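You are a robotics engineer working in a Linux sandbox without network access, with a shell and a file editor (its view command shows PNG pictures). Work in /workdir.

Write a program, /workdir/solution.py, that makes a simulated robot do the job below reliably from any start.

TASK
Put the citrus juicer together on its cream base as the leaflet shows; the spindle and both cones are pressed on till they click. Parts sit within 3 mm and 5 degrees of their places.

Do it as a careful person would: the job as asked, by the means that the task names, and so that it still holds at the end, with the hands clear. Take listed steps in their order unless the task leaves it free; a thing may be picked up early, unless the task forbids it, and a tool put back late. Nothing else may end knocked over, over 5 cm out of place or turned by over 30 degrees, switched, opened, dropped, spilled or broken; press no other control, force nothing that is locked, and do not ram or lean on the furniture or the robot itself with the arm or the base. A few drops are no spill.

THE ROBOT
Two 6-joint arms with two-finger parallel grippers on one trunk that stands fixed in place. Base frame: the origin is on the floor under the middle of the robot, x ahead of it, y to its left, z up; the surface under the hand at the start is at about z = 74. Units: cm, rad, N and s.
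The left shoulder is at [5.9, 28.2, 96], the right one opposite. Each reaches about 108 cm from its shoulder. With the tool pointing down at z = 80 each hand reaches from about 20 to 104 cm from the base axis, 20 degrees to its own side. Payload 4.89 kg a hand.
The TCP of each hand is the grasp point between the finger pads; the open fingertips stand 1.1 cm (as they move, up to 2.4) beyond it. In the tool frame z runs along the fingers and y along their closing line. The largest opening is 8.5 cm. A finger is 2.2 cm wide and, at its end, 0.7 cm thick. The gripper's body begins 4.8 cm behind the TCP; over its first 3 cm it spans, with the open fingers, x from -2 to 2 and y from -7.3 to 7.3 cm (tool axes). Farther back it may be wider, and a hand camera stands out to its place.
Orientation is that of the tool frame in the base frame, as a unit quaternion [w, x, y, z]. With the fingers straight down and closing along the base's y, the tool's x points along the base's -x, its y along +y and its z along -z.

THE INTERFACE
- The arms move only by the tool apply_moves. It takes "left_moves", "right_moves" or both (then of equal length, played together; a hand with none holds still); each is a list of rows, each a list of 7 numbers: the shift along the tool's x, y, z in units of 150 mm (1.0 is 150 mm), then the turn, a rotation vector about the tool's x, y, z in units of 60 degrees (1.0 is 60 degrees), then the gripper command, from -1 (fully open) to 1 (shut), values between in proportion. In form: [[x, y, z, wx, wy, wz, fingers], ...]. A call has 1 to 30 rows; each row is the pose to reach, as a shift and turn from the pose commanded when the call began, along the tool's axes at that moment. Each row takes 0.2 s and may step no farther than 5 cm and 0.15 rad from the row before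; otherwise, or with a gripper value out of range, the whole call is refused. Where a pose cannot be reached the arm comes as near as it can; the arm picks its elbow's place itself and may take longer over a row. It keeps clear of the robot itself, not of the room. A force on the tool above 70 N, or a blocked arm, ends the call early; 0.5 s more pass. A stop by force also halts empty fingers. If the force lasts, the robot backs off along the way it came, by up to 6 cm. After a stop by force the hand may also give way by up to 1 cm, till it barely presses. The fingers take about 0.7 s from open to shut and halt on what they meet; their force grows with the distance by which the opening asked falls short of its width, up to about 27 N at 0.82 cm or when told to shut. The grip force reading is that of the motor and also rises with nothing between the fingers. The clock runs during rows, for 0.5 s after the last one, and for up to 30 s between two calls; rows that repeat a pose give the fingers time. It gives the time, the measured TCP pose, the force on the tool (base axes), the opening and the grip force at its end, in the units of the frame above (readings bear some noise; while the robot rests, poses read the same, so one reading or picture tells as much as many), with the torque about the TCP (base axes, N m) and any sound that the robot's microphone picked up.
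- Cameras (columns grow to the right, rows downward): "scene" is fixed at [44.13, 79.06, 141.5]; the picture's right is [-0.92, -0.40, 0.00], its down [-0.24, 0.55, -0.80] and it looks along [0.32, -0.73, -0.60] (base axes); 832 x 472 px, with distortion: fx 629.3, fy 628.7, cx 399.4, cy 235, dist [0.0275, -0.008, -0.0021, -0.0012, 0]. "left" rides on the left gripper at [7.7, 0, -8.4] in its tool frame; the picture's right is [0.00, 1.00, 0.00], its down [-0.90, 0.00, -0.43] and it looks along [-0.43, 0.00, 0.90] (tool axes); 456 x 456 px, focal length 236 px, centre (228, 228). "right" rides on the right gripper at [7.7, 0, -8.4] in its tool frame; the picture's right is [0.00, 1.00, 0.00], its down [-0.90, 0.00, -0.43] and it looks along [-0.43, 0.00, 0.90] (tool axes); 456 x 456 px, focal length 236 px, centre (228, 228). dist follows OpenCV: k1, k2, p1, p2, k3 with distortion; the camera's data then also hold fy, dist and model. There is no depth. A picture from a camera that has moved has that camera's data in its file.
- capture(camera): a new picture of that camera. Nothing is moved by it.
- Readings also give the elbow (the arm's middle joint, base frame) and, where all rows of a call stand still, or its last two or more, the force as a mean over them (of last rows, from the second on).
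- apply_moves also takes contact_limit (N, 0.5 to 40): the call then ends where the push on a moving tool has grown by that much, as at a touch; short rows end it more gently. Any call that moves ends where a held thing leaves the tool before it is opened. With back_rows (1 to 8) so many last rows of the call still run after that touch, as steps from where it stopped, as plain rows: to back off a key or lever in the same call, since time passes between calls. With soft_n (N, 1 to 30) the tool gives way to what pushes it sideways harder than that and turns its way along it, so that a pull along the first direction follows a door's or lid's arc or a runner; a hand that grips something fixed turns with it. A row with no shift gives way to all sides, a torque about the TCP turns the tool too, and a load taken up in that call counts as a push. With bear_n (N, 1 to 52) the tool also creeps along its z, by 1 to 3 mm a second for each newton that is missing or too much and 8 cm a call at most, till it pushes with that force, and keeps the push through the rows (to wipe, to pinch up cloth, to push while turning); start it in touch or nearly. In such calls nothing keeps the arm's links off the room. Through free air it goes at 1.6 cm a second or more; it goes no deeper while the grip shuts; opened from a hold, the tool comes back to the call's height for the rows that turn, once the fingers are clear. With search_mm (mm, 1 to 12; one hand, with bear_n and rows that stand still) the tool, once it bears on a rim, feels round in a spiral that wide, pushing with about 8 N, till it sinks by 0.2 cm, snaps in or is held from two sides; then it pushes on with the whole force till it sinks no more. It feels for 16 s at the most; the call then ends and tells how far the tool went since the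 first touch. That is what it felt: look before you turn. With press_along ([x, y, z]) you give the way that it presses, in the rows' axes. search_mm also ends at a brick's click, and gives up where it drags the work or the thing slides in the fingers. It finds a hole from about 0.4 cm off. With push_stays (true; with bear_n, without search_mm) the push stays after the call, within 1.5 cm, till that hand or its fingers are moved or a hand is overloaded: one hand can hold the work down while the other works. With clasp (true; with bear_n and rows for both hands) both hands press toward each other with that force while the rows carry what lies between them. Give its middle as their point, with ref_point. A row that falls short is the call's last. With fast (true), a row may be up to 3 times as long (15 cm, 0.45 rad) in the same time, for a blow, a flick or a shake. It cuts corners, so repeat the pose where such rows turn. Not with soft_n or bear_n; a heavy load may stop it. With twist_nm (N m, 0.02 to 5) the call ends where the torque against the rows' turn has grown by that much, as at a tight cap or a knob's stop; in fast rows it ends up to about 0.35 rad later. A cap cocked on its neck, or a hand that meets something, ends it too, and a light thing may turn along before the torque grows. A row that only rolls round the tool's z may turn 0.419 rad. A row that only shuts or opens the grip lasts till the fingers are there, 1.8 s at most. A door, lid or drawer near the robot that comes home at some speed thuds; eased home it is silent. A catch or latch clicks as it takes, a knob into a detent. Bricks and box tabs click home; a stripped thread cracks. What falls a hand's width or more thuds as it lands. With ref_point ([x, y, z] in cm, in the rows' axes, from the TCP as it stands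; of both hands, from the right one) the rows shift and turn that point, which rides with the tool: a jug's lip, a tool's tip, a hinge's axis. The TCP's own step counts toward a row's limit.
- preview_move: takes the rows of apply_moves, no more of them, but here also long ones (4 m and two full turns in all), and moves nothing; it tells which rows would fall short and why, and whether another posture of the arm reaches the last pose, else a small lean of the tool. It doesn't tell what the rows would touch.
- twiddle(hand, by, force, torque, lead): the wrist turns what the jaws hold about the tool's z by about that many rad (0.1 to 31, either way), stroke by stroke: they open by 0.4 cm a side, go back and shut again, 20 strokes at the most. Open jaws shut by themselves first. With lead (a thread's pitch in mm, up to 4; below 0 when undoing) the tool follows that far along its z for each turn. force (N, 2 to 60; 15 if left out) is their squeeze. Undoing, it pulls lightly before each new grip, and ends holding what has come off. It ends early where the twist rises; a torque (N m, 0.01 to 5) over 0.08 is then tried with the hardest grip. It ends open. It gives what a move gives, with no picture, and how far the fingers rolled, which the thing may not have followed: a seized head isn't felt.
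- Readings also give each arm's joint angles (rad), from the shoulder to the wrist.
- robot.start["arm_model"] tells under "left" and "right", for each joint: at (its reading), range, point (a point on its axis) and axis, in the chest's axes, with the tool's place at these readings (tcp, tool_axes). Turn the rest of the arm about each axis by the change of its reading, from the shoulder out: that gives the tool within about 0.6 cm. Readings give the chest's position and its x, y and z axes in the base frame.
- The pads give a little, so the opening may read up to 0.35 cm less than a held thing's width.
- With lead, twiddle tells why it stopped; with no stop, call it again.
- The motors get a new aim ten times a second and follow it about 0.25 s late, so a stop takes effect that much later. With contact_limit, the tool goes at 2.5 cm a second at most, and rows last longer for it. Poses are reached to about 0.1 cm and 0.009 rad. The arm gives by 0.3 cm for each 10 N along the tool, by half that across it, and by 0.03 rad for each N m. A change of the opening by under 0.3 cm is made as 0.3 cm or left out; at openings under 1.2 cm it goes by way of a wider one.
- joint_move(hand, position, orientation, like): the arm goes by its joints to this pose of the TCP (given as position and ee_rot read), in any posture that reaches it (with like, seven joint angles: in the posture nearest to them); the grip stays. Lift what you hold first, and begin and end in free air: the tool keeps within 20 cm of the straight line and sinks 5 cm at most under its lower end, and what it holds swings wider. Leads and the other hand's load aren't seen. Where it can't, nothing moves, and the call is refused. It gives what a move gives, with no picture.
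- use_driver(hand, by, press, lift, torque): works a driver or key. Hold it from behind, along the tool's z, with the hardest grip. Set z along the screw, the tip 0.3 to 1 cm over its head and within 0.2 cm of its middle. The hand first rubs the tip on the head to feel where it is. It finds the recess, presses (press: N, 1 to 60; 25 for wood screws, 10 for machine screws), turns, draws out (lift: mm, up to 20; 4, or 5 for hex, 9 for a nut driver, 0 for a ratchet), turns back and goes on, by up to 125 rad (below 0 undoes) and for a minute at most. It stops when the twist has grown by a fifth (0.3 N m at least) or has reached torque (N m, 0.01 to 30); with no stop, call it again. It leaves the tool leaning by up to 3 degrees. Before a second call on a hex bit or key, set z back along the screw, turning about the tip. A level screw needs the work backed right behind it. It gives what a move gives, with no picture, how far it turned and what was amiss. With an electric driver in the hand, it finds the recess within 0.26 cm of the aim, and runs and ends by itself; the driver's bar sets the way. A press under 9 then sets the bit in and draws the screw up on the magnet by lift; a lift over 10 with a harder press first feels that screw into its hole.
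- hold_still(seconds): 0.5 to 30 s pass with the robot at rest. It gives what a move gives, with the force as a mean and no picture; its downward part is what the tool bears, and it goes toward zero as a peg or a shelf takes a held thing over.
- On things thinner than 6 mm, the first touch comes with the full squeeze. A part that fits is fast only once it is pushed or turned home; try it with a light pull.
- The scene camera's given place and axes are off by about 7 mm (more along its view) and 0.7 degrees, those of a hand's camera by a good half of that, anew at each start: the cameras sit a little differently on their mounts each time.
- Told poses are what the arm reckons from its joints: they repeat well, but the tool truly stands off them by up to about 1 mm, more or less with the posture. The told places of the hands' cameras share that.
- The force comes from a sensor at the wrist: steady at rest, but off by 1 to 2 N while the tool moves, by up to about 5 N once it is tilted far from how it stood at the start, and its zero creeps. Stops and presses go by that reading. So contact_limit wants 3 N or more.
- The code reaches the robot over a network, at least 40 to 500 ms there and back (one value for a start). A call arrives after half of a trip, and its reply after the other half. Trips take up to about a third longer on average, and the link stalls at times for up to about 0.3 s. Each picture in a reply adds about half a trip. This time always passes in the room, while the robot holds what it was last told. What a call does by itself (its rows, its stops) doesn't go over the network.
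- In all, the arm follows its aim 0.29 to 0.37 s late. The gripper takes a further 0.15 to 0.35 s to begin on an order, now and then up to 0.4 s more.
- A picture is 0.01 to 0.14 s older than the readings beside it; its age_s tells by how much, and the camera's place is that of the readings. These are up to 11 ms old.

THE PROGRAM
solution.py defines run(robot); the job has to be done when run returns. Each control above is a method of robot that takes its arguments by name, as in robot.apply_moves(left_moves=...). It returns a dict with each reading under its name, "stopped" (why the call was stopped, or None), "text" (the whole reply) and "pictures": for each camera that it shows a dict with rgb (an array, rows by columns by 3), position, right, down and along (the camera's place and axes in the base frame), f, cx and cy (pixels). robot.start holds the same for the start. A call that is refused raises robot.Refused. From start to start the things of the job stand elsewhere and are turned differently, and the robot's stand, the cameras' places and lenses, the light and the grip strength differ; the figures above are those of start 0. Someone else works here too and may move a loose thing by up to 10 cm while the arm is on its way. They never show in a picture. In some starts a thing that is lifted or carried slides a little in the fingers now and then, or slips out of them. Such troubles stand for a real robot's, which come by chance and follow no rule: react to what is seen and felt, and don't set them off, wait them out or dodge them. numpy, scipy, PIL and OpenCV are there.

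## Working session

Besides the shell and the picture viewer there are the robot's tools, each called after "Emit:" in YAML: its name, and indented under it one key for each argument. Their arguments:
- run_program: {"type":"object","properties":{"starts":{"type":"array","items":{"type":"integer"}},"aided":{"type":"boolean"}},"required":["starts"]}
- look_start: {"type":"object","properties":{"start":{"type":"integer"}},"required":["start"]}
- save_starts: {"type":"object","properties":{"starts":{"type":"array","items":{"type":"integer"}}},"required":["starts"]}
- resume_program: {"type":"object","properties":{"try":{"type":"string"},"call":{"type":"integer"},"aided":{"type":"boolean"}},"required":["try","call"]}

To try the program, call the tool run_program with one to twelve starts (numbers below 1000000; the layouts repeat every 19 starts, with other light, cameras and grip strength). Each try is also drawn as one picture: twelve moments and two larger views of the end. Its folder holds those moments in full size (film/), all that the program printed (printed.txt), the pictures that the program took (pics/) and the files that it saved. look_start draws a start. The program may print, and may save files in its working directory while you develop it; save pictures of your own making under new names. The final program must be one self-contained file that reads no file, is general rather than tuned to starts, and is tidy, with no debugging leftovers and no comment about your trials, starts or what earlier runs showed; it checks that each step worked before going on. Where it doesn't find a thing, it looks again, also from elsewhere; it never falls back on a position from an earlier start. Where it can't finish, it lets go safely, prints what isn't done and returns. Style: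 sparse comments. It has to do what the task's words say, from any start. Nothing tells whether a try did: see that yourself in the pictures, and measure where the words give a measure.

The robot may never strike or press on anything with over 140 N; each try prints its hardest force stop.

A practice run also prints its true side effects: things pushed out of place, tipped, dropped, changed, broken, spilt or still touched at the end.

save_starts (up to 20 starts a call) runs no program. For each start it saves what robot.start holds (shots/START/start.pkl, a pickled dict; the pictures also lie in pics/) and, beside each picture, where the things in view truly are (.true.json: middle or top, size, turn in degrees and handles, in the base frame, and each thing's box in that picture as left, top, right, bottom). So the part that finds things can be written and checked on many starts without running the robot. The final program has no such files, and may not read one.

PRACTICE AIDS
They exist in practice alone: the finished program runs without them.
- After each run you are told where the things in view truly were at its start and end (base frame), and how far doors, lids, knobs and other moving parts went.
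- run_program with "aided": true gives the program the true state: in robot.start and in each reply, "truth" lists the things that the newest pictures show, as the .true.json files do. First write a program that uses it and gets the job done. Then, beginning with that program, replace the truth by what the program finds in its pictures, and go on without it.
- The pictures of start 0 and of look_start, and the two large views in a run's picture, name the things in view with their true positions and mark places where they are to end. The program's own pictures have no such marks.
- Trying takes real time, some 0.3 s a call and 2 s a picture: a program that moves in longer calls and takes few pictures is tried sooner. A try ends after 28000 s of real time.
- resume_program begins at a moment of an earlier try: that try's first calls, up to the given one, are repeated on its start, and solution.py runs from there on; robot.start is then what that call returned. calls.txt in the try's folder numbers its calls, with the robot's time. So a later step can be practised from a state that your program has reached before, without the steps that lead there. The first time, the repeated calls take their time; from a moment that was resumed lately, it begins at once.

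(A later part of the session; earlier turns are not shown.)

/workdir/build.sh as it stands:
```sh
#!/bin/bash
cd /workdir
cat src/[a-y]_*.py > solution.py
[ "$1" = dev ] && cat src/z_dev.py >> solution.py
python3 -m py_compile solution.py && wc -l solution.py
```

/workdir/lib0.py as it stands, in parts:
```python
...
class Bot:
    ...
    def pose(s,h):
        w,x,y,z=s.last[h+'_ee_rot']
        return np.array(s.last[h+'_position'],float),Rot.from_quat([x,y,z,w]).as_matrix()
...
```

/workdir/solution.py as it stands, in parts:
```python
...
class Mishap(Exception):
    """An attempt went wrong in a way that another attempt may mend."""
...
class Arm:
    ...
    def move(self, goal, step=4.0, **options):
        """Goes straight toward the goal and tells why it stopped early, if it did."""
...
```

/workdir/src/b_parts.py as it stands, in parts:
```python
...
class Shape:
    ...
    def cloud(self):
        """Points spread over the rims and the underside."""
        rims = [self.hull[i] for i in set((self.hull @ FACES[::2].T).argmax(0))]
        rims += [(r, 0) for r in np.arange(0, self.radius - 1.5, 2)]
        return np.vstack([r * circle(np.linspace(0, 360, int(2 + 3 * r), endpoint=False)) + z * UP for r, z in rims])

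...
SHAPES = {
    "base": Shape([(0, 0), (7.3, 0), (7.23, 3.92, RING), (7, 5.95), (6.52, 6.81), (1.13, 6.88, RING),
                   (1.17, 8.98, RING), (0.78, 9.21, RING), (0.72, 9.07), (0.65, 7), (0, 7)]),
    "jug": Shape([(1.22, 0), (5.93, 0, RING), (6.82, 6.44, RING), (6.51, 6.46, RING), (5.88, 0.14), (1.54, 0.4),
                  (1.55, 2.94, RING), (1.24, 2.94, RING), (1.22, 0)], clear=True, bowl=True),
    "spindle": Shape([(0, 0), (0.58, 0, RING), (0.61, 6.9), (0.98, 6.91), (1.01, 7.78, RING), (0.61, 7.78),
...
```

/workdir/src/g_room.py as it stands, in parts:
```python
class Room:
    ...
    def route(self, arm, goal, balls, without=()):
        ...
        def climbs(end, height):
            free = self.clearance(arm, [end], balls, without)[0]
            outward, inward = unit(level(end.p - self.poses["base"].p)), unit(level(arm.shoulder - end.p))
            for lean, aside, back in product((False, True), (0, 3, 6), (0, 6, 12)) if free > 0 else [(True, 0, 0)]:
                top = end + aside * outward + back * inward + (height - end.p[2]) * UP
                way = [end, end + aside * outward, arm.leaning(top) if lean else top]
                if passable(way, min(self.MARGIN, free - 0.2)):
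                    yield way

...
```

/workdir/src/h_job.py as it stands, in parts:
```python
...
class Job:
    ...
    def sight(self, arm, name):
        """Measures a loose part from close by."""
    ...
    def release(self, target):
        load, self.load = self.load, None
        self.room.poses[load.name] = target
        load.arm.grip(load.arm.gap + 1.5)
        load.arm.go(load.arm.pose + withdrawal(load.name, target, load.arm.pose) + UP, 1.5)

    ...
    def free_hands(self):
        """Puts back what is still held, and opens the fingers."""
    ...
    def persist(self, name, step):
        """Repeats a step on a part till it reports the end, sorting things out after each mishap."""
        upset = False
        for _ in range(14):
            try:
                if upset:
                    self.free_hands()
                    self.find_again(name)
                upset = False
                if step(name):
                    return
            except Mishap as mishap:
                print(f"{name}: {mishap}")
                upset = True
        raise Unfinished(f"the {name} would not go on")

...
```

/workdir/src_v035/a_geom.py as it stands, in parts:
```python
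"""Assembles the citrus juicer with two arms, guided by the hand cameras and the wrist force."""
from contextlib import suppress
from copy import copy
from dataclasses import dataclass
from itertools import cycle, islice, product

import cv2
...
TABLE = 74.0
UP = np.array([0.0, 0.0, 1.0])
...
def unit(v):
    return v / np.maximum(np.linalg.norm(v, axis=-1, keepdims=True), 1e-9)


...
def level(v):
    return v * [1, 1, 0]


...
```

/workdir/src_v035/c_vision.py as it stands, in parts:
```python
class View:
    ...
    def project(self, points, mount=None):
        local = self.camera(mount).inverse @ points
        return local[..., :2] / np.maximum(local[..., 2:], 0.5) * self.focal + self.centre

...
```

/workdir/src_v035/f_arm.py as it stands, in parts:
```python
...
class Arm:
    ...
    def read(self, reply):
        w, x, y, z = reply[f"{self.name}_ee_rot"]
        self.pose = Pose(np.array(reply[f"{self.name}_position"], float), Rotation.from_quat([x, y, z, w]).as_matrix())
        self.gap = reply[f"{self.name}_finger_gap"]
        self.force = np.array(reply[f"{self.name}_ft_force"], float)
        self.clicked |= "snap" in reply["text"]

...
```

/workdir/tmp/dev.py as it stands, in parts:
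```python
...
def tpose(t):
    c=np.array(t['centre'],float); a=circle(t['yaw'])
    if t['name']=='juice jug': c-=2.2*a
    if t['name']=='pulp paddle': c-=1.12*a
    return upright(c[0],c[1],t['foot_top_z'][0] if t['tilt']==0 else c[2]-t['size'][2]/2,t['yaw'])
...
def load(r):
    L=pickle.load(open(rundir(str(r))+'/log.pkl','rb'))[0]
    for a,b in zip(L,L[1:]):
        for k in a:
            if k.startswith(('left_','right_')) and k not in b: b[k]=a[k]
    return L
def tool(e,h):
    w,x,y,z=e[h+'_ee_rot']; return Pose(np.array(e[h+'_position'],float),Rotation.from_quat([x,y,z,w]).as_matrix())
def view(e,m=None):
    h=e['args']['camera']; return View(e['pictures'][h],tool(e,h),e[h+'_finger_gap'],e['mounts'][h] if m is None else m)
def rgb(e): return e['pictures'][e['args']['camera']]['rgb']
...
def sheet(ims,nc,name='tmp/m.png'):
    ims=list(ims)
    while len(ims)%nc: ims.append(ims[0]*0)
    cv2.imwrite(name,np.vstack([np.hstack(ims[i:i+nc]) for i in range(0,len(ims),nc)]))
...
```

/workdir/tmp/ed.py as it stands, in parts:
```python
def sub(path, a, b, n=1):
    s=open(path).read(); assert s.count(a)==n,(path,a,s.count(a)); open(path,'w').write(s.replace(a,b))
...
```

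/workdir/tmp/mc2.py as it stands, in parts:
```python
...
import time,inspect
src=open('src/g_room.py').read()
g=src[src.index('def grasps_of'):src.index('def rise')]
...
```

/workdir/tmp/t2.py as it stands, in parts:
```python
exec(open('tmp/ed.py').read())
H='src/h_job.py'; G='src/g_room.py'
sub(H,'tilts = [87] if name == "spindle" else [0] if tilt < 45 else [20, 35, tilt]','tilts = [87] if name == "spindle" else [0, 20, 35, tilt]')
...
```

```bash
cd /workdir && cat > tmp/rd2.py <<'P'
exec(open('/workdir/tmp/dev.py').read())
n=0
for r in sorted(sum((glob.glob('runs/'+g) for g in sys.argv[1:]),[])):
    if not os.path.exists(r+'/log.pkl'): continue
    L=load(r); n+=1
    for i,e in enumerate(L[:-2]):
        if 'left the tool' in (e.get('stopped') or '') and e['load']:
            k=e['load'][0]; T=tool(e,e['load'][3]); b=np.array(e['T']['base']['centre']); t=L[min(i+12,len(L)-1)]['T'][k]; c=np.array(t['centre'])
            ds=np.hypot(*(T.p-b)[:2]); do=np.hypot(*(T.p-e['load'][4])[:2])
            if t['tilt']>3 or ds<12 or c[2]>81: print(r[5:],k,'from origin %.0f, from stack %.0f, z %.0f'%(do,ds,T.p[2]),'-> stack %.0f z %.0f tilt %d'%(np.hypot(*(c-b)[:2]),c[2],t['tilt']),'OK' if 'Stopped' not in open(r+'/printed.txt').read() else 'FAILED')
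            else: print('.',end='')
print(n)
P
timeout 560 python3 tmp/rd2.py '02[6-9]_*' '035_*' '03[89]_*' '040_*'
```

```text
..027_start57 lid from origin 0, from stack 36, z 110 -> stack 55 z 79 tilt 141 FAILED
..028_start70 small cone from origin 0, from stack 18, z 97 -> stack 15 z 76 tilt 132 FAILED
..........029_start80 large cone from origin 6, from stack 14, z 99 -> stack 26 z 76 tilt 125 OK
029_start83 lid from origin 17, from stack 30, z 110 -> stack 30 z 79 tilt 141 FAILED
..................038_start123 small cone from origin 1, from stack 29, z 97 -> stack 25 z 76 tilt 132 OK
039_start126 small cone from origin 0, from stack 21, z 97 -> stack 22 z 76 tilt 118 OK
039_start126 small cone from origin 3, from stack 21, z 93 -> stack 15 z 76 tilt 132 OK
.039_start130 small cone from origin 32, from stack 19, z 89 -> stack 25 z 76 tilt 132 OK
..040_start139 large cone from origin 6, from stack 17, z 99 -> stack 21 z 76 tilt 125 OK
88
```

```bash
cd /workdir && cat > tmp/q8.py <<'P'
exec(open('/workdir/tmp/dev.py').read())
ims=[]
for r in ('040_start145','040_start146'):
    L=load(r); caps=[e for e in L if e['call']=='capture' and 'calibrate' in e['stack']]
    for e in [caps[i] for i in (1,2,7,10)]:
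        v=view(e,L[-1]['mounts'][e['args']['camera']]); P=tpose(e['T']['base']); u=v.project(P@SHAPES['base'].cloud())
        lo,hi=u.min(0),u.max(0); c=(lo+hi)/2; S=300; s=S/(max(hi-lo)*1.2)
        ims.append(cv2.warpAffine(np.ascontiguousarray(rgb(e)[...,::-1]),np.array([[-s,0,S/2+s*c[0]],[0,-s,S/2+s*c[1]]]),(S,S),flags=cv2.INTER_CUBIC))
sheet(ims,4)
P
timeout 200 python3 tmp/q8.py
python3 - <<'P'
import ast,re,glob
s=''.join(open(f).read() for f in sorted(glob.glob('/workdir/src/[a-y]_*.py'))); t=ast.parse(s)
names=[n.name for n in ast.walk(t) if isinstance(n,(ast.FunctionDef,ast.ClassDef))]+[x.id for n in t.body if isinstance(n,ast.Assign) for x in n.targets]+[a.asname or a.name for n in t.body if isinstance(n,(ast.Import,ast.ImportFrom)) for a in n.names]
print('unused',[n for n in names if len(re.findall(r'\b'+n+r'\b',s))<2 and not n.startswith('__')])
for f in ast.walk(t):
    if isinstance(f,ast.FunctionDef):
        used={n.id for n in ast.walk(f) if isinstance(n,ast.Name) and isinstance(n.ctx,ast.Load)}
        st={n.id for n in ast.walk(f) if isinstance(n,ast.Name) and isinstance(n.ctx,ast.Store)}|{a.arg for a in f.args.args}
        if st-used-{'_','self'}: print(f.name,st-used-{'_','self'})
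print('functions',sum(isinstance(f,ast.FunctionDef) for f in ast.walk(t)),'docstrings',s.count('"""')//2,'lines',s.count('\n'))
P
```

```text
unused []
functions 139 docstrings 84 lines 1450
```

View /workdir/tmp/m.png

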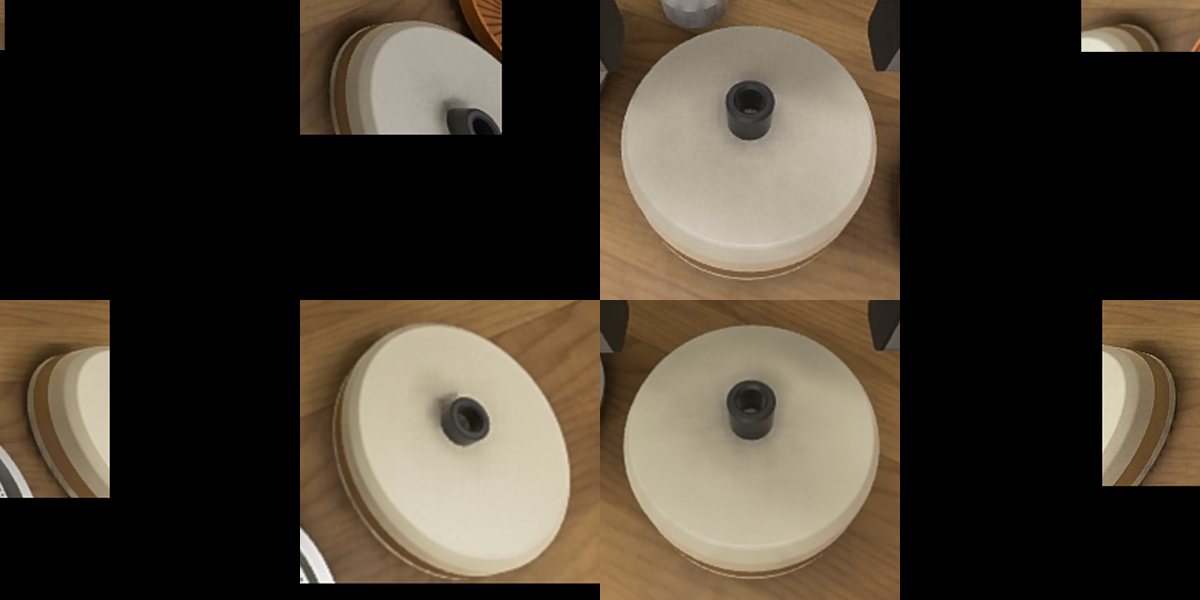

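```bash
cd /workdir && python3 - <<'P'
exec(open('tmp/ed.py').read())
sub('src/a_geom.py','''"""Assembles the citrus juicer with two arms, guided by the hand cameras and the wrist force."""
''','''"""Assembles the citrus juicer with two arms, guided by the hand cameras and the wrist force.

Parts are found by fitting their outlines to the pictures, felt down onto their seats and then checked by sight.
Lengths are in cm, headings and tilts in degrees.
"""
''')
sub('src/g_room.py','''            outward, inward = unit(level(end.p - self.poses["base"].p)), unit(level(arm.shoulder - end.p))
''','''            outward, inward = unit(level(end.p - self.poses.get("base", end).p)), unit(level(arm.shoulder - end.p))
''')
sub('src/h_job.py','''                print(f"{name}: {mishap}")''','''                print(f"Trouble with the {name}: {mishap}.")''')
sub('src/h_job.py','''            self.free_hands()
        for arm in self.arms:
            with suppress(Mishap):
''','''            self.free_hands()
        if self.load:  # it could not be put back, so it is set down where it is
            arm = self.load.arm
            with suppress(Mishap):
                arm.move(arm.pose + (TABLE - arm.pose.p[2]) * UP, 0.5, contact_limit=4)
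                self.release(arm.pose @ self.load.held)
        for arm in self.arms:
            with suppress(Mishap):
''')
P
awk 'length>120' src/[a-y]*.py; ./build.sh dev; cat >> solution.py <<'P'
_spot=spot; MODE=[None]
_survey=Job.survey
def survey(self):
    MODE[0]=int(self.arms[0].pose.p[0]>58)
    print('mode',MODE[0]); _survey(self)
Job.survey=survey
def spot(views,name,others): return None if MODE[0]==0 else _spot(views,name,others)
_follow=Job.follow
def follow(self,arm,goal):
    if self.load: raise Mishap('forced')
    _follow(self,arm,goal)
Job.follow=follow
P
```

```text
1492 solution.py
```

Emit:
run_program:
  starts: [0,107]
  aided: true

```text
start 0: the program ran to its end; ended at 62 s after 43 calls; force stops 0; side effects: none; picture: runs/041_start0/film.png
truly, at the start (base frame, cm): juicer base middle [76.0, 5.0, 78.6], turned -90.0 degrees; juice jug middle [87.1, 27.2, 77.2], turned -86.0 degrees; fine sieve middle [67.4, 24.4, 75.2], turned -112.0 degrees; pulp basket middle [78.0, -12.5, 75.7], turned -69.0 degrees; pulp paddle middle [66.9, -31.0, 75.6], turned 151.0 degrees; dome lid middle [88.5, -30.8, 79.0], turned -174.0 degrees; drive spindle middle [72.1, 40.1, 80.0], turned -83.0 degrees; small cone middle [50.1, -17.5, 75.8], turned 115.0 degrees; large cone middle [89.9, 3.3, 76.8], turned 24.0 degrees; spindle block middle [72.1, 40.1, 75.7], turned -83.0 degrees
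truly, at the end (base frame, cm): juicer base middle [76.0, 5.0, 78.6], turned -90.0 degrees; juice jug middle [87.1, 27.2, 77.2], turned -86.0 degrees; fine sieve middle [67.4, 24.4, 75.2], turned -112.0 degrees; pulp basket middle [78.0, -12.5, 75.7], turned -69.0 degrees; pulp paddle middle [66.9, -31.0, 75.6], turned 151.0 degrees; dome lid middle [88.5, -30.8, 79.0], turned -174.0 degrees; drive spindle middle [72.1, 40.1, 80.0], turned -83.0 degrees; small cone middle [50.1, -17.5, 75.8], turned 115.0 degrees; large cone middle [89.9, 3.3, 76.8], turned 24.0 degrees; spindle block middle [72.1, 40.1, 75.7], turned -83.0 degrees
mode 0
Stopped: the base is not to be found. Not put on: jug, spindle, sieve, basket, paddle, small cone, large cone, lid.

start 107: the program ran to its end; ended at 134 s after 76 calls; force stops 0; side effects: none; picture: runs/041_start107/film.png
truly, at the start (base frame, cm): juicer base middle [66.8, -5.8, 78.6], turned -179.0 degrees; juice jug middle [86.4, 25.1, 77.2], turned 98.0 degrees; fine sieve middle [67.4, 12.7, 75.2], turned 180.0 degrees; pulp basket middle [69.0, -22.5, 75.7], turned 1.0 degrees; pulp paddle middle [63.0, -39.6, 75.6], turned 26.0 degrees; dome lid middle [79.1, -46.7, 79.0], turned 90.0 degrees; drive spindle middle [60.5, 25.7, 80.0], turned -113.0 degrees; small cone middle [88.1, -6.9, 75.8], turned -173.0 degrees; large cone middle [79.2, 4.1, 76.8], turned 92.0 degrees; spindle block middle [60.5, 25.7, 75.7], turned -113.0 degrees
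truly, at the end (base frame, cm): juicer base middle [66.8, -5.8, 78.6], turned -179.0 degrees; juice jug middle [86.4, 25.1, 77.2], turned 98.0 degrees; fine sieve middle [67.4, 12.7, 75.2], turned 180.0 degrees; pulp basket middle [69.0, -22.5, 75.7], turned 1.0 degrees; pulp paddle middle [63.0, -39.6, 75.6], turned 26.0 degrees; dome lid middle [79.1, -46.7, 79.0], turned 90.0 degrees; drive spindle middle [60.5, 25.7, 80.0], turned -113.0 degrees; small cone middle [88.1, -6.9, 75.8], turned -173.0 degrees; large cone middle [79.2, 4.1, 76.8], turned 92.0 degrees; spindle block middle [60.5, 25.7, 75.7], turned -113.0 degrees
mode 1
Trouble with the jug: forced.
Trouble with the jug: forced.
Trouble with the jug: forced.
Trouble with the jug: forced.
Trouble with the jug: forced.
Trouble with the jug: forced.
Trouble with the jug: forced.
Trouble with the jug: forced.
Trouble with the jug: forced.
Trouble with the jug: forced.
Trouble with the jug: forced.
Trouble with the jug: forced.
Trouble with the jug: forced.
Trouble with the jug: forced.
Stopped: the jug would not go on. Not put on: jug, spindle, sieve, basket, paddle, small cone, large cone, lid.
```

```bash
cd /workdir && ./build.sh && rm -rf src_final && cp -r src src_final && cp solution.py tmp/solution_final.py && grep -nE 'pickle|open\(|truth|Spy|print\(' solution.py; md5sum solution.py
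```

```text
1459 solution.py
1413:                print(f"Trouble with the {name}: {mishap}.")
1458:        print(f"Stopped: {trouble}. Not put on: {', '.join(name for name in ORDER if name not in job.room.stack)}.")
77f1b8099e133612f284807434b77998  solution.py
```

Emit:
run_program:
  starts: [148,149,150,151,152,153,154,155,156,157,158,159]

```text
start 148: the program ran to its end; ended at 494 s after 255 calls; force stops 0; side effects: none; picture: runs/042_start148/film.png
truly, at the start (base frame, cm): juicer base middle [69.9, -4.7, 78.6], turned -84.0 degrees; juice jug middle [87.0, 21.8, 77.2], turned 81.0 degrees; fine sieve middle [70.5, 12.5, 75.2], turned -90.0 degrees; pulp basket middle [73.6, -23.7, 75.7], turned -64.0 degrees; pulp paddle middle [50.2, -33.1, 75.6], turned 51.0 degrees; dome lid middle [86.6, -45.2, 79.0], turned 92.0 degrees; drive spindle middle [65.1, 24.7, 80.0], turned -89.0 degrees; small cone middle [87.4, -8.1, 75.8], turned 109.0 degrees; large cone middle [53.0, 9.0, 76.8], turned 173.0 degrees; spindle block middle [65.1, 24.7, 75.7], turned -89.0 degrees
truly, at the end (base frame, cm): juicer base middle [69.9, -4.7, 78.6], turned -84.0 degrees; juice jug middle [69.9, -6.9, 84.2], turned -91.0 degrees; fine sieve middle [69.9, -4.6, 86.7], turned -100.0 degrees; pulp basket middle [69.9, -4.6, 88.0], turned -34.0 degrees; pulp paddle middle [70.9, -4.1, 88.7], turned 31.0 degrees; dome lid middle [69.9, -4.6, 93.9], turned 123.0 degrees; drive spindle middle [69.9, -4.7, 86.5], turned -119.0 degrees; large cone middle [69.9, -4.7, 93.4], turned 153.0 degrees

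start 149: the program ran to its end; ended at 587 s after 282 calls; force stops 0; side effects: none; picture: runs/042_start149/film.png
truly, at the start (base frame, cm): juicer base middle [77.9, 4.1, 78.6], turned -87.0 degrees; juice jug middle [94.9, 37.8, 77.2], turned 87.0 degrees; fine sieve middle [70.4, 24.0, 75.2], turned 177.0 degrees; pulp basket middle [74.9, -15.8, 75.7], turned -100.0 degrees; pulp paddle middle [76.7, -34.3, 75.6], turned 153.0 degrees; dome lid middle [99.4, -23.5, 79.0], turned -73.0 degrees; drive spindle middle [75.9, 38.1, 80.0], turned -92.0 degrees; small cone middle [92.1, 1.5, 75.8], turned -18.0 degrees; large cone middle [92.0, 23.0, 76.8], turned -87.0 degrees; spindle block middle [75.9, 38.1, 75.7], turned -92.0 degrees
truly, at the end (base frame, cm): juicer base middle [77.9, 4.1, 78.6], turned -87.0 degrees; juice jug middle [77.9, 1.9, 84.2], turned -91.0 degrees; fine sieve middle [77.9, 4.1, 86.7], turned 157.0 degrees; pulp basket middle [77.9, 4.1, 88.0], turned -91.0 degrees; pulp paddle middle [76.9, 4.6, 88.7], turned 150.0 degrees; dome lid middle [77.9, 4.1, 93.9], turned -63.0 degrees; large cone middle [77.9, 4.1, 93.4], turned -108.0 degrees

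start 150: the program ran to its end; ended at 505 s after 288 calls; force stops 0; side effects: none; picture: runs/042_start150/film.png
truly, at the start (base frame, cm): juicer base middle [80.3, 5.1, 78.6], turned -93.0 degrees; juice jug middle [90.0, 38.5, 77.2], turned 81.0 degrees; fine sieve middle [80.5, 22.5, 75.2], turned -90.0 degrees; pulp basket middle [82.8, -14.6, 75.7], turned -86.0 degrees; pulp paddle middle [75.7, -35.5, 75.6], turned 0.0 degrees; dome lid middle [103.2, -32.9, 79.0], turned -116.0 degrees; drive spindle middle [75.1, 40.4, 80.0], turned -80.0 degrees; small cone middle [66.5, -7.9, 75.8], turned -84.0 degrees; large cone middle [61.5, 4.1, 76.8], turned -131.0 degrees; spindle block middle [75.1, 40.4, 75.7], turned -80.0 degrees
truly, at the end (base frame, cm): juicer base middle [80.3, 5.1, 78.6], turned -93.0 degrees; juice jug middle [80.2, 3.0, 84.2], turned -93.0 degrees; fine sieve middle [80.3, 5.1, 86.7], turned -110.0 degrees; pulp basket middle [80.3, 5.1, 88.0], turned -86.0 degrees; pulp paddle middle [81.2, 5.6, 88.7], turned 29.0 degrees; dome lid middle [80.2, 5.1, 93.9], turned -96.0 degrees; large cone middle [80.3, 5.1, 93.4], turned -121.0 degrees; spindle block middle [75.1, 40.4, 75.7], turned -80.0 degrees
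Trouble with the large cone: it is not where it was.

start 151: the program ran to its end; ended at 440 s after 256 calls; force stops 0; side effects: none; picture: runs/042_start151/film.png
truly, at the start (base frame, cm): juicer base middle [68.3, 5.1, 78.6], turned -91.0 degrees; juice jug middle [73.7, 48.5, 77.2], turned -4.0 degrees; fine sieve middle [70.5, 23.0, 75.2], turned -76.0 degrees; pulp basket middle [59.9, -12.7, 75.7], turned 8.0 degrees; pulp paddle middle [52.7, -30.6, 75.6], turned 179.0 degrees; dome lid middle [80.4, -32.0, 79.0], turned -22.0 degrees; drive spindle middle [57.1, 31.2, 80.0], turned -92.0 degrees; small cone middle [81.7, 5.8, 75.8], turned -105.0 degrees; large cone middle [88.5, 18.0, 76.8], turned 112.0 degrees; spindle block middle [57.1, 31.2, 75.7], turned -92.0 degrees
truly, at the end (base frame, cm): juicer base middle [68.3, 5.1, 78.6], turned -91.0 degrees; juice jug middle [68.4, 2.9, 84.2], turned -88.0 degrees; fine sieve middle [68.3, 5.1, 86.7], turned -96.0 degrees; pulp basket middle [68.4, 5.1, 88.0], turned 28.0 degrees; pulp paddle middle [67.4, 5.7, 88.7], turned 150.0 degrees; dome lid middle [68.4, 5.1, 93.9], turned 8.0 degrees; large cone middle [68.3, 5.1, 93.4], turned 100.0 degrees; spindle block middle [57.1, 31.2, 75.7], turned -92.0 degrees

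start 152: the program ran to its end; ended at 535 s after 309 calls; force stops 0; side effects: none; picture: runs/042_start152/film.png
truly, at the start (base frame, cm): juicer base middle [76.0, 5.0, 78.6], turned -90.0 degrees; juice jug middle [87.1, 27.2, 77.2], turned -86.0 degrees; fine sieve middle [67.4, 24.4, 75.2], turned -112.0 degrees; pulp basket middle [78.0, -12.5, 75.7], turned -69.0 degrees; pulp paddle middle [66.9, -31.0, 75.6], turned 151.0 degrees; dome lid middle [88.5, -30.8, 79.0], turned -174.0 degrees; drive spindle middle [72.1, 40.1, 80.0], turned -83.0 degrees; small cone middle [50.1, -17.5, 75.8], turned 115.0 degrees; large cone middle [89.9, 3.3, 76.8], turned 24.0 degrees; spindle block middle [72.1, 40.1, 75.7], turned -83.0 degrees
truly, at the end (base frame, cm): juicer base middle [76.0, 5.0, 78.6], turned -90.0 degrees; juice jug middle [76.0, 2.8, 84.2], turned -89.0 degrees; fine sieve middle [76.0, 5.0, 86.7], turned -136.0 degrees; pulp basket middle [76.0, 5.0, 88.0], turned -109.0 degrees; pulp paddle middle [75.1, 5.5, 88.7], turned 149.0 degrees; dome lid middle [76.0, 5.0, 93.9], turned -144.0 degrees; large cone middle [76.0, 5.0, 93.4], turned 43.0 degrees; spindle block middle [72.1, 40.1, 75.7], turned -83.0 degrees
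Trouble with the jug: it slipped out of the hand.

start 153: the program ran to its end; ended at 491 s after 257 calls; force stops 0; side effects: none; picture: runs/042_start153/film.png
truly, at the start (base frame, cm): juicer base middle [76.2, 11.5, 78.6], turned -89.0 degrees; juice jug middle [91.3, 42.2, 77.2], turned 82.0 degrees; fine sieve middle [73.9, 30.1, 75.2], turned -90.0 degrees; pulp basket middle [59.5, -6.1, 75.7], turned -99.0 degrees; pulp paddle middle [72.6, -34.6, 75.6], turned 16.0 degrees; dome lid middle [91.2, -11.5, 79.0], turned 27.0 degrees; drive spindle middle [59.4, 36.8, 80.0], turned -58.0 degrees; small cone middle [85.7, 25.7, 75.8], turned -22.0 degrees; large cone middle [93.2, 8.6, 76.8], turned -85.0 degrees; spindle block middle [59.4, 36.8, 75.7], turned -58.0 degrees
truly, at the end (base frame, cm): juicer base middle [76.2, 11.5, 78.6], turned -89.0 degrees; juice jug middle [76.2, 9.3, 84.2], turned -89.0 degrees; fine sieve middle [76.2, 11.5, 86.7], turned -100.0 degrees; pulp basket middle [76.2, 11.4, 88.0], turned -75.0 degrees; pulp paddle middle [77.1, 12.0, 88.7], turned 30.0 degrees; dome lid middle [76.2, 11.5, 93.9], turned 47.0 degrees; large cone middle [76.2, 11.5, 93.4], turned -26.0 degrees; spindle block middle [59.4, 36.8, 75.7], turned -58.0 degrees

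start 154: the program ran to its end; ended at 434 s after 266 calls; force stops 0; side effects: none; picture: runs/042_start154/film.png
truly, at the start (base frame, cm): juicer base middle [71.1, -4.4, 78.6], turned -161.0 degrees; juice jug middle [88.2, 37.8, 77.2], turned 74.0 degrees; fine sieve middle [77.1, 17.3, 75.2], turned -95.0 degrees; pulp basket middle [54.7, -27.1, 75.7], turned 166.0 degrees; pulp paddle middle [75.0, -28.4, 75.6], turned -144.0 degrees; dome lid middle [91.0, -16.9, 79.0], turned -11.0 degrees; drive spindle middle [62.6, 19.9, 80.0], turned -93.0 degrees; small cone middle [93.0, 18.9, 75.8], turned 0.0 degrees; large cone middle [91.3, -0.5, 76.8], turned -149.0 degrees; spindle block middle [62.6, 19.9, 75.7], turned -93.0 degrees
truly, at the end (base frame, cm): juicer base middle [71.1, -4.4, 78.6], turned -161.0 degrees; juice jug middle [71.1, -6.6, 84.2], turned -91.0 degrees; fine sieve middle [71.1, -4.4, 86.7], turned -116.0 degrees; pulp basket middle [71.1, -4.5, 88.0], turned -174.0 degrees; pulp paddle middle [71.0, -5.6, 88.7], turned -90.0 degrees; dome lid middle [71.0, -4.5, 93.9], turned -1.0 degrees; small cone middle [71.1, -4.4, 92.2], turned -21.0 degrees; large cone middle [71.1, -4.4, 93.4], turned -150.0 degrees

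start 155: the program ran to its end; ended at 541 s after 277 calls; force stops 0; side effects: none; picture: runs/042_start155/film.png
truly, at the start (base frame, cm): juicer base middle [81.0, 10.0, 78.6], turned -90.0 degrees; juice jug middle [94.5, 39.1, 77.2], turned 4.0 degrees; fine sieve middle [73.1, 27.3, 75.2], turned 90.0 degrees; pulp basket middle [77.8, -10.0, 75.7], turned 158.0 degrees; pulp paddle middle [71.5, -29.6, 75.6], turned 24.0 degrees; dome lid middle [98.2, -16.0, 79.0], turned -64.0 degrees; drive spindle middle [78.2, 40.9, 80.0], turned -99.0 degrees; small cone middle [100.6, 4.0, 75.8], turned 56.0 degrees; large cone middle [95.2, 24.2, 76.8], turned 170.0 degrees; spindle block middle [78.2, 40.9, 75.7], turned -99.0 degrees
truly, at the end (base frame, cm): juicer base middle [81.0, 10.0, 78.6], turned -90.0 degrees; juice jug middle [81.0, 7.8, 84.2], turned -90.0 degrees; fine sieve middle [81.0, 10.0, 86.7], turned 80.0 degrees; pulp basket middle [81.0, 10.1, 88.0], turned -173.0 degrees; pulp paddle middle [81.9, 10.5, 88.7], turned 29.0 degrees; dome lid middle [81.1, 9.9, 93.9], turned -45.0 degrees; large cone middle [81.0, 10.0, 93.4], turned 161.0 degrees

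start 156: the program ran to its end; ended at 512 s after 270 calls; force stops 0; side effects: none; picture: runs/042_start156/film.png
truly, at the start (base frame, cm): juicer base middle [72.6, -4.8, 78.6], turned -97.0 degrees; juice jug middle [86.9, 36.2, 77.2], turned 176.0 degrees; fine sieve middle [85.5, 14.1, 75.2], turned -20.0 degrees; pulp basket middle [77.6, -26.6, 75.7], turned -90.0 degrees; pulp paddle middle [71.2, -49.7, 75.6], turned -97.0 degrees; dome lid middle [96.3, -36.3, 79.0], turned -58.0 degrees; drive spindle middle [66.1, 16.1, 80.0], turned -66.0 degrees; small cone middle [64.6, -19.5, 75.8], turned 171.0 degrees; large cone middle [91.4, -6.1, 76.8], turned 176.0 degrees; spindle block middle [66.1, 16.1, 75.7], turned -66.0 degrees
truly, at the end (base frame, cm): juicer base middle [72.6, -4.8, 78.6], turned -97.0 degrees; juice jug middle [72.5, -7.0, 84.2], turned -90.0 degrees; fine sieve middle [72.6, -4.8, 86.7], turned -39.0 degrees; pulp basket middle [72.7, -4.8, 88.0], turned -70.0 degrees; pulp paddle middle [72.6, -6.0, 88.7], turned -90.0 degrees; dome lid middle [72.6, -4.8, 93.9], turned -38.0 degrees; drive spindle middle [72.6, -4.8, 86.5], turned -77.0 degrees; small cone middle [72.6, -4.8, 92.2], turned -160.0 degrees

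start 157: the program ran to its end; ended at 540 s after 298 calls; force stops 0; side effects: none; picture: runs/042_start157/film.png
truly, at the start (base frame, cm): juicer base middle [72.6, 5.1, 78.6], turned -87.0 degrees; juice jug middle [87.4, 44.3, 77.2], turned -85.0 degrees; fine sieve middle [82.6, 23.2, 75.2], turned -178.0 degrees; pulp basket middle [71.2, -12.8, 75.7], turned -87.0 degrees; pulp paddle middle [67.0, -38.3, 75.6], turned 40.0 degrees; dome lid middle [88.6, -27.8, 79.0], turned 102.0 degrees; drive spindle middle [64.7, 34.2, 80.0], turned -104.0 degrees; small cone middle [54.1, -20.3, 75.8], turned 44.0 degrees; large cone middle [88.9, -1.4, 76.8], turned -127.0 degrees; spindle block middle [64.7, 34.2, 75.7], turned -104.0 degrees
truly, at the end (base frame, cm): juicer base middle [72.6, 5.1, 78.6], turned -87.0 degrees; juice jug middle [72.7, 2.9, 84.2], turned -87.0 degrees; fine sieve middle [72.5, 5.1, 86.7], turned 162.0 degrees; pulp basket middle [72.6, 5.1, 88.0], turned -97.0 degrees; pulp paddle middle [73.5, 5.7, 88.7], turned 29.0 degrees; dome lid middle [72.6, 5.1, 93.9], turned 132.0 degrees; small cone middle [72.6, 5.1, 92.2], turned 64.0 degrees; large cone middle [72.6, 5.1, 93.4], turned -117.0 degrees; spindle block middle [64.7, 34.2, 75.7], turned -104.0 degrees
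Trouble with the paddle: it slipped out of the hand.

start 158: the program ran to its end; ended at 662 s after 365 calls; force stops 0; side effects: none; picture: runs/042_start158/film.png
truly, at the start (base frame, cm): juicer base middle [72.2, -4.1, 78.6], turned -91.0 degrees; juice jug middle [92.1, 24.3, 77.2], turned 88.0 degrees; fine sieve middle [75.4, 16.9, 75.2], turned -88.0 degrees; pulp basket middle [77.2, -21.7, 75.7], turned -5.0 degrees; pulp paddle middle [68.2, -40.1, 75.6], turned 136.0 degrees; dome lid middle [86.6, -46.3, 79.0], turned -116.0 degrees; drive spindle middle [61.2, 13.7, 80.0], turned -90.0 degrees; small cone middle [91.4, -14.2, 75.8], turned 50.0 degrees; large cone middle [93.4, -0.1, 76.8], turned 11.0 degrees; spindle block middle [61.2, 13.7, 75.7], turned -90.0 degrees
truly, at the end (base frame, cm): juicer base middle [72.2, -4.1, 78.6], turned -91.0 degrees; juice jug middle [72.2, -6.3, 84.2], turned -92.0 degrees; pulp basket middle [72.3, -4.2, 88.0], turned 24.0 degrees; pulp paddle middle [71.3, -3.5, 88.7], turned 150.0 degrees; dome lid middle [72.2, -4.1, 93.9], turned -66.0 degrees; large cone middle [72.2, -4.1, 93.4], turned 11.0 degrees
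Trouble with the lid: it does not go in.

start 159: the program ran to its end; ended at 543 s after 295 calls; force stops 0; side effects: none; picture: runs/042_start159/film.png
truly, at the start (base frame, cm): juicer base middle [62.1, 0.2, 78.6], turned 87.0 degrees; juice jug middle [84.3, 34.5, 77.2], turned 92.0 degrees; fine sieve middle [67.2, 17.4, 75.2], turned -98.0 degrees; pulp basket middle [75.0, -17.1, 75.7], turned 11.0 degrees; pulp paddle middle [79.9, -35.0, 75.6], turned -150.0 degrees; dome lid middle [95.5, -32.5, 79.0], turned 92.0 degrees; drive spindle middle [58.6, 31.6, 80.0], turned -60.0 degrees; small cone middle [82.1, 8.2, 75.8], turned -139.0 degrees; large cone middle [88.1, -0.8, 76.8], turned -23.0 degrees; spindle block middle [58.6, 31.6, 75.7], turned -60.0 degrees; juicer carton middle [108.0, 47.0, 86.0], turned -84.0 degrees
truly, at the end (base frame, cm): juicer base middle [62.1, 0.2, 78.6], turned 87.0 degrees; juice jug middle [62.1, -1.9, 84.2], turned -90.0 degrees; pulp basket middle [62.1, 0.2, 88.0], turned 50.0 degrees; pulp paddle middle [62.2, -0.9, 88.7], turned -91.0 degrees; dome lid middle [62.1, 0.2, 93.9], turned 121.0 degrees; small cone middle [62.1, 0.2, 92.2], turned -159.0 degrees; large cone middle [62.1, 0.2, 93.4], turned -13.0 degrees; spindle block middle [58.6, 31.6, 75.7], turned -60.0 degrees
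Trouble with the basket: it is not where it was.
```

Emit:
run_program:
  starts: [160,161,162,163,164,165,166,167]

```text
start 160: the program ran to its end; ended at 820 s after 426 calls; force stops 0; side effects: none; picture: runs/043_start160/film.png
truly, at the start (base frame, cm): juicer base middle [79.2, -1.9, 78.6], turned -78.0 degrees; juice jug middle [96.3, 21.7, 77.2], turned 80.0 degrees; fine sieve middle [80.5, 17.5, 75.2], turned -90.0 degrees; pulp basket middle [68.6, -24.4, 75.7], turned 30.0 degrees; pulp paddle middle [80.0, -43.1, 75.6], turned -52.0 degrees; dome lid middle [96.5, -27.9, 79.0], turned -89.0 degrees; drive spindle middle [66.5, 29.1, 80.0], turned -59.0 degrees; small cone middle [98.1, -13.8, 75.8], turned -59.0 degrees; large cone middle [59.9, 8.0, 76.8], turned 179.0 degrees; spindle block middle [66.5, 29.1, 75.7], turned -59.0 degrees
truly, at the end (base frame, cm): juicer base middle [79.2, -1.9, 78.6], turned -78.0 degrees; juice jug middle [79.1, -4.2, 84.2], turned -91.0 degrees; fine sieve middle [79.2, -2.0, 86.7], turned -100.0 degrees; pulp basket middle [79.2, -1.8, 88.0], turned 50.0 degrees; pulp paddle middle [80.1, -1.4, 88.7], turned 29.0 degrees; dome lid middle [79.1, -1.9, 93.9], turned -69.0 degrees; drive spindle middle [79.2, -1.9, 86.5], turned -77.0 degrees; small cone middle [79.2, -1.9, 92.2], turned -126.0 degrees; large cone middle [79.2, -1.9, 93.4], turned 170.0 degrees; spindle block middle [66.5, 29.1, 75.7], turned -59.0 degrees
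Trouble with the jug: it slipped out of the hand.
Trouble with the jug: it slipped out of the hand.
Trouble with the jug: it is not where it was.
Trouble with the small cone: it slipped out of the hand.

start 161: the program ran to its end; ended at 791 s after 422 calls; force stops 0; side effects: none; picture: runs/043_start161/film.png
truly, at the start (base frame, cm): juicer base middle [80.4, 9.6, 78.6], turned -85.0 degrees; juice jug middle [93.6, 46.2, 77.2], turned 100.0 degrees; fine sieve middle [69.1, 27.4, 75.2], turned 90.0 degrees; pulp basket middle [80.9, -10.9, 75.7], turned -98.0 degrees; pulp paddle middle [65.0, -24.7, 75.6], turned 70.0 degrees; dome lid middle [90.3, -32.3, 79.0], turned -13.0 degrees; drive spindle middle [69.7, 42.5, 80.0], turned -96.0 degrees; small cone middle [95.3, -2.1, 75.8], turned 59.0 degrees; large cone middle [102.6, 12.7, 76.8], turned -4.0 degrees; spindle block middle [69.7, 42.5, 75.7], turned -96.0 degrees
truly, at the end (base frame, cm): juicer base middle [80.4, 9.6, 78.6], turned -85.0 degrees; juice jug middle [80.4, 7.5, 84.2], turned -90.0 degrees; fine sieve middle [80.3, 9.6, 86.7], turned 80.0 degrees; pulp basket middle [80.3, 9.5, 88.0], turned -96.0 degrees; pulp paddle middle [79.4, 10.1, 88.7], turned 150.0 degrees; dome lid middle [80.2, 9.4, 93.9], turned -116.0 degrees; large cone middle [80.4, 9.6, 93.4], turned 7.0 degrees; spindle block middle [69.7, 42.5, 75.7], turned -96.0 degrees
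Trouble with the jug: it slipped out of the hand.
Trouble with the sieve: it is not where it was.
Trouble with the basket: it slipped out of the hand.
Trouble with the lid: it slipped out of the hand.

start 162: the program ran to its end; ended at 470 s after 256 calls; force stops 0; side effects: none; picture: runs/043_start162/film.png
truly, at the start (base frame, cm): juicer base middle [71.7, -1.4, 78.6], turned -88.0 degrees; juice jug middle [89.3, 40.3, 77.2], turned -134.0 degrees; fine sieve middle [66.0, 18.0, 75.2], turned -86.0 degrees; pulp basket middle [72.8, -19.6, 75.7], turned 171.0 degrees; pulp paddle middle [93.9, -13.4, 75.6], turned 166.0 degrees; dome lid middle [91.4, -29.4, 79.0], turned -83.0 degrees; drive spindle middle [67.7, 31.4, 80.0], turned -113.0 degrees; small cone middle [88.8, 0.2, 75.8], turned 161.0 degrees; large cone middle [78.9, 21.8, 76.8], turned 165.0 degrees; spindle block middle [67.7, 31.4, 75.7], turned -113.0 degrees
truly, at the end (base frame, cm): juicer base middle [71.7, -1.4, 78.6], turned -88.0 degrees; juice jug middle [71.7, -3.5, 84.2], turned -90.0 degrees; fine sieve middle [71.8, -1.3, 86.7], turned -96.0 degrees; pulp basket middle [71.8, -1.4, 88.0], turned 140.0 degrees; pulp paddle middle [70.8, -0.8, 88.7], turned 151.0 degrees; dome lid middle [71.7, -1.4, 93.9], turned -63.0 degrees; large cone middle [71.7, -1.4, 93.4], turned 155.0 degrees; spindle block middle [67.7, 31.4, 75.7], turned -113.0 degrees

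start 163: the program ran to its end; ended at 518 s after 279 calls; force stops 0; side effects: none; picture: runs/043_start163/film.png
truly, at the start (base frame, cm): juicer base middle [75.0, 4.9, 78.6], turned -89.0 degrees; juice jug middle [89.2, 43.6, 77.2], turned 120.0 degrees; fine sieve middle [67.6, 25.1, 75.2], turned 88.0 degrees; pulp basket middle [69.1, -12.3, 75.7], turned 78.0 degrees; pulp paddle middle [75.6, -29.1, 75.6], turned -179.0 degrees; dome lid middle [92.0, -24.0, 79.0], turned -94.0 degrees; drive spindle middle [72.5, 38.4, 80.0], turned -94.0 degrees; small cone middle [96.3, 5.2, 75.8], turned -19.0 degrees; large cone middle [92.9, -3.1, 76.8], turned 85.0 degrees; spindle block middle [72.5, 38.4, 75.7], turned -94.0 degrees
truly, at the end (base frame, cm): juicer base middle [75.1, 4.9, 78.6], turned -89.0 degrees; juice jug middle [75.0, 2.7, 84.2], turned -91.0 degrees; fine sieve middle [75.1, 5.0, 86.7], turned 68.0 degrees; pulp basket middle [75.1, 5.0, 88.0], turned 88.0 degrees; pulp paddle middle [74.1, 5.5, 88.7], turned 148.0 degrees; dome lid middle [75.1, 4.9, 93.9], turned -74.0 degrees; small cone middle [75.1, 4.9, 92.2], turned 9.0 degrees; large cone middle [75.1, 4.9, 93.4], turned 82.0 degrees; spindle block middle [72.5, 38.4, 75.7], turned -94.0 degrees

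start 164: the program ran to its end; ended at 488 s after 260 calls; force stops 0; side effects: none; picture: runs/043_start164/film.png
truly, at the start (base frame, cm): juicer base middle [66.8, -5.8, 78.6], turned -179.0 degrees; juice jug middle [86.4, 25.1, 77.2], turned 98.0 degrees; fine sieve middle [67.4, 12.7, 75.2], turned 180.0 degrees; pulp basket middle [69.0, -22.5, 75.7], turned 1.0 degrees; pulp paddle middle [63.0, -39.6, 75.6], turned 26.0 degrees; dome lid middle [79.1, -46.7, 79.0], turned 90.0 degrees; drive spindle middle [60.5, 25.7, 80.0], turned -113.0 degrees; small cone middle [88.1, -6.9, 75.8], turned -173.0 degrees; large cone middle [79.2, 4.1, 76.8], turned 92.0 degrees; spindle block middle [60.5, 25.7, 75.7], turned -113.0 degrees
truly, at the end (base frame, cm): juicer base middle [66.8, -5.8, 78.6], turned -179.0 degrees; juice jug middle [66.7, -8.0, 84.2], turned -92.0 degrees; fine sieve middle [66.8, -5.9, 86.7], turned 169.0 degrees; pulp basket middle [66.9, -5.9, 88.0], turned 51.0 degrees; pulp paddle middle [67.7, -5.3, 88.7], turned 30.0 degrees; dome lid middle [66.8, -5.8, 93.9], turned 120.0 degrees; large cone middle [66.8, -5.8, 93.4], turned 71.0 degrees; spindle block middle [60.5, 25.7, 75.7], turned -113.0 degrees

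start 165: the program ran to its end; ended at 427 s after 258 calls; force stops 0; side effects: none; picture: runs/043_start165/film.png
truly, at the start (base frame, cm): juicer base middle [76.0, 0.0, 78.6], turned -90.0 degrees; juice jug middle [88.3, 39.1, 77.2], turned 162.0 degrees; fine sieve middle [71.3, 17.3, 75.2], turned -171.0 degrees; pulp basket middle [63.5, -17.4, 75.7], turned 89.0 degrees; pulp paddle middle [79.2, -29.2, 75.6], turned -67.0 degrees; dome lid middle [96.7, -33.7, 79.0], turned 105.0 degrees; drive spindle middle [65.8, 30.9, 80.0], turned -93.0 degrees; small cone middle [93.3, -7.0, 75.8], turned -17.0 degrees; large cone middle [92.0, 12.2, 76.8], turned -137.0 degrees; spindle block middle [65.8, 30.9, 75.7], turned -93.0 degrees
truly, at the end (base frame, cm): juicer base middle [76.0, 0.0, 78.6], turned -90.0 degrees; juice jug middle [76.0, -2.2, 84.2], turned -92.0 degrees; fine sieve middle [76.0, 0.0, 86.7], turned 179.0 degrees; pulp basket middle [76.0, 0.0, 88.0], turned 99.0 degrees; pulp paddle middle [76.0, -1.2, 88.7], turned -90.0 degrees; dome lid middle [76.0, 0.0, 93.9], turned 125.0 degrees; large cone middle [76.0, 0.0, 93.4], turned -147.0 degrees; spindle block middle [65.8, 30.9, 75.7], turned -93.0 degrees

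start 166: the program ran to its end; ended at 451 s after 258 calls; force stops 0; side effects: none; picture: runs/043_start166/film.png
truly, at the start (base frame, cm): juicer base middle [69.6, 4.7, 78.6], turned -179.0 degrees; juice jug middle [87.4, 43.5, 77.2], turned 102.0 degrees; fine sieve middle [84.1, 22.8, 75.2], turned -110.0 degrees; pulp basket middle [65.9, -16.4, 75.7], turned 3.0 degrees; pulp paddle middle [63.6, -31.9, 75.6], turned 37.0 degrees; dome lid middle [91.0, -18.2, 79.0], turned -85.0 degrees; drive spindle middle [62.4, 26.9, 80.0], turned -103.0 degrees; small cone middle [94.3, 3.9, 75.8], turned 99.0 degrees; large cone middle [84.8, -2.5, 76.8], turned -91.0 degrees; spindle block middle [62.4, 26.9, 75.7], turned -103.0 degrees
truly, at the end (base frame, cm): juicer base middle [69.6, 4.7, 78.6], turned -179.0 degrees; juice jug middle [69.5, 2.5, 84.2], turned -91.0 degrees; fine sieve middle [69.6, 4.7, 86.7], turned -130.0 degrees; pulp basket middle [69.6, 4.7, 88.0], turned 28.0 degrees; pulp paddle middle [70.6, 5.2, 88.7], turned 30.0 degrees; dome lid middle [69.6, 4.7, 93.9], turned -63.0 degrees; small cone middle [69.6, 4.7, 92.2], turned 99.0 degrees; large cone middle [69.6, 4.7, 93.4], turned -81.0 degrees; spindle block middle [62.4, 26.9, 75.7], turned -103.0 degrees

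start 167: the program ran to its end; ended at 433 s after 253 calls; force stops 0; side effects: none; picture: runs/043_start167/film.png
truly, at the start (base frame, cm): juicer base middle [69.9, -4.7, 78.6], turned -84.0 degrees; juice jug middle [87.0, 21.8, 77.2], turned 81.0 degrees; fine sieve middle [70.5, 12.5, 75.2], turned -90.0 degrees; pulp basket middle [73.6, -23.7, 75.7], turned -64.0 degrees; pulp paddle middle [50.2, -33.1, 75.6], turned 51.0 degrees; dome lid middle [86.6, -45.2, 79.0], turned 92.0 degrees; drive spindle middle [65.1, 24.7, 80.0], turned -89.0 degrees; small cone middle [87.4, -8.1, 75.8], turned 109.0 degrees; large cone middle [53.0, 9.0, 76.8], turned 173.0 degrees; spindle block middle [65.1, 24.7, 75.7], turned -89.0 degrees
truly, at the end (base frame, cm): juicer base middle [69.9, -4.7, 78.6], turned -84.0 degrees; juice jug middle [70.0, -6.8, 84.2], turned -86.0 degrees; fine sieve middle [69.9, -4.7, 86.7], turned -100.0 degrees; pulp basket middle [69.9, -4.7, 88.0], turned -35.0 degrees; pulp paddle middle [70.9, -4.1, 88.7], turned 33.0 degrees; dome lid middle [70.0, -4.8, 93.9], turned 122.0 degrees; drive spindle middle [69.9, -4.7, 86.5], turned -119.0 degrees; small cone middle [69.9, -4.7, 92.2], turned 100.0 degrees; large cone middle [69.9, -4.7, 93.4], turned 152.0 degrees
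```

```bash
cd /workdir && md5sum solution.py tmp/solution_final.py && wc -l solution.py && python3 -m py_compile solution.py && grep -nE "open\(|pickle|truth|np\.load|imread|imwrite|\.save" solution.py; ls -d runs/04[2-9]* | head -40; ls runs/043_start161 2>/dev/null
```

```text
77f1b8099e133612f284807434b77998  solution.py
77f1b8099e133612f284807434b77998  tmp/solution_final.py
1459 solution.py
runs/042_start148
runs/042_start149
runs/042_start150
runs/042_start151
runs/042_start152
runs/042_start153
runs/042_start154
runs/042_start155
runs/042_start156
runs/042_start157
runs/042_start158
runs/042_start159
runs/043_start160
runs/043_start161
runs/043_start162
runs/043_start163
runs/043_start164
runs/043_start165
runs/043_start166
runs/043_start167
calls.txt
film
film.png
pics
printed.txt
solution.py
```

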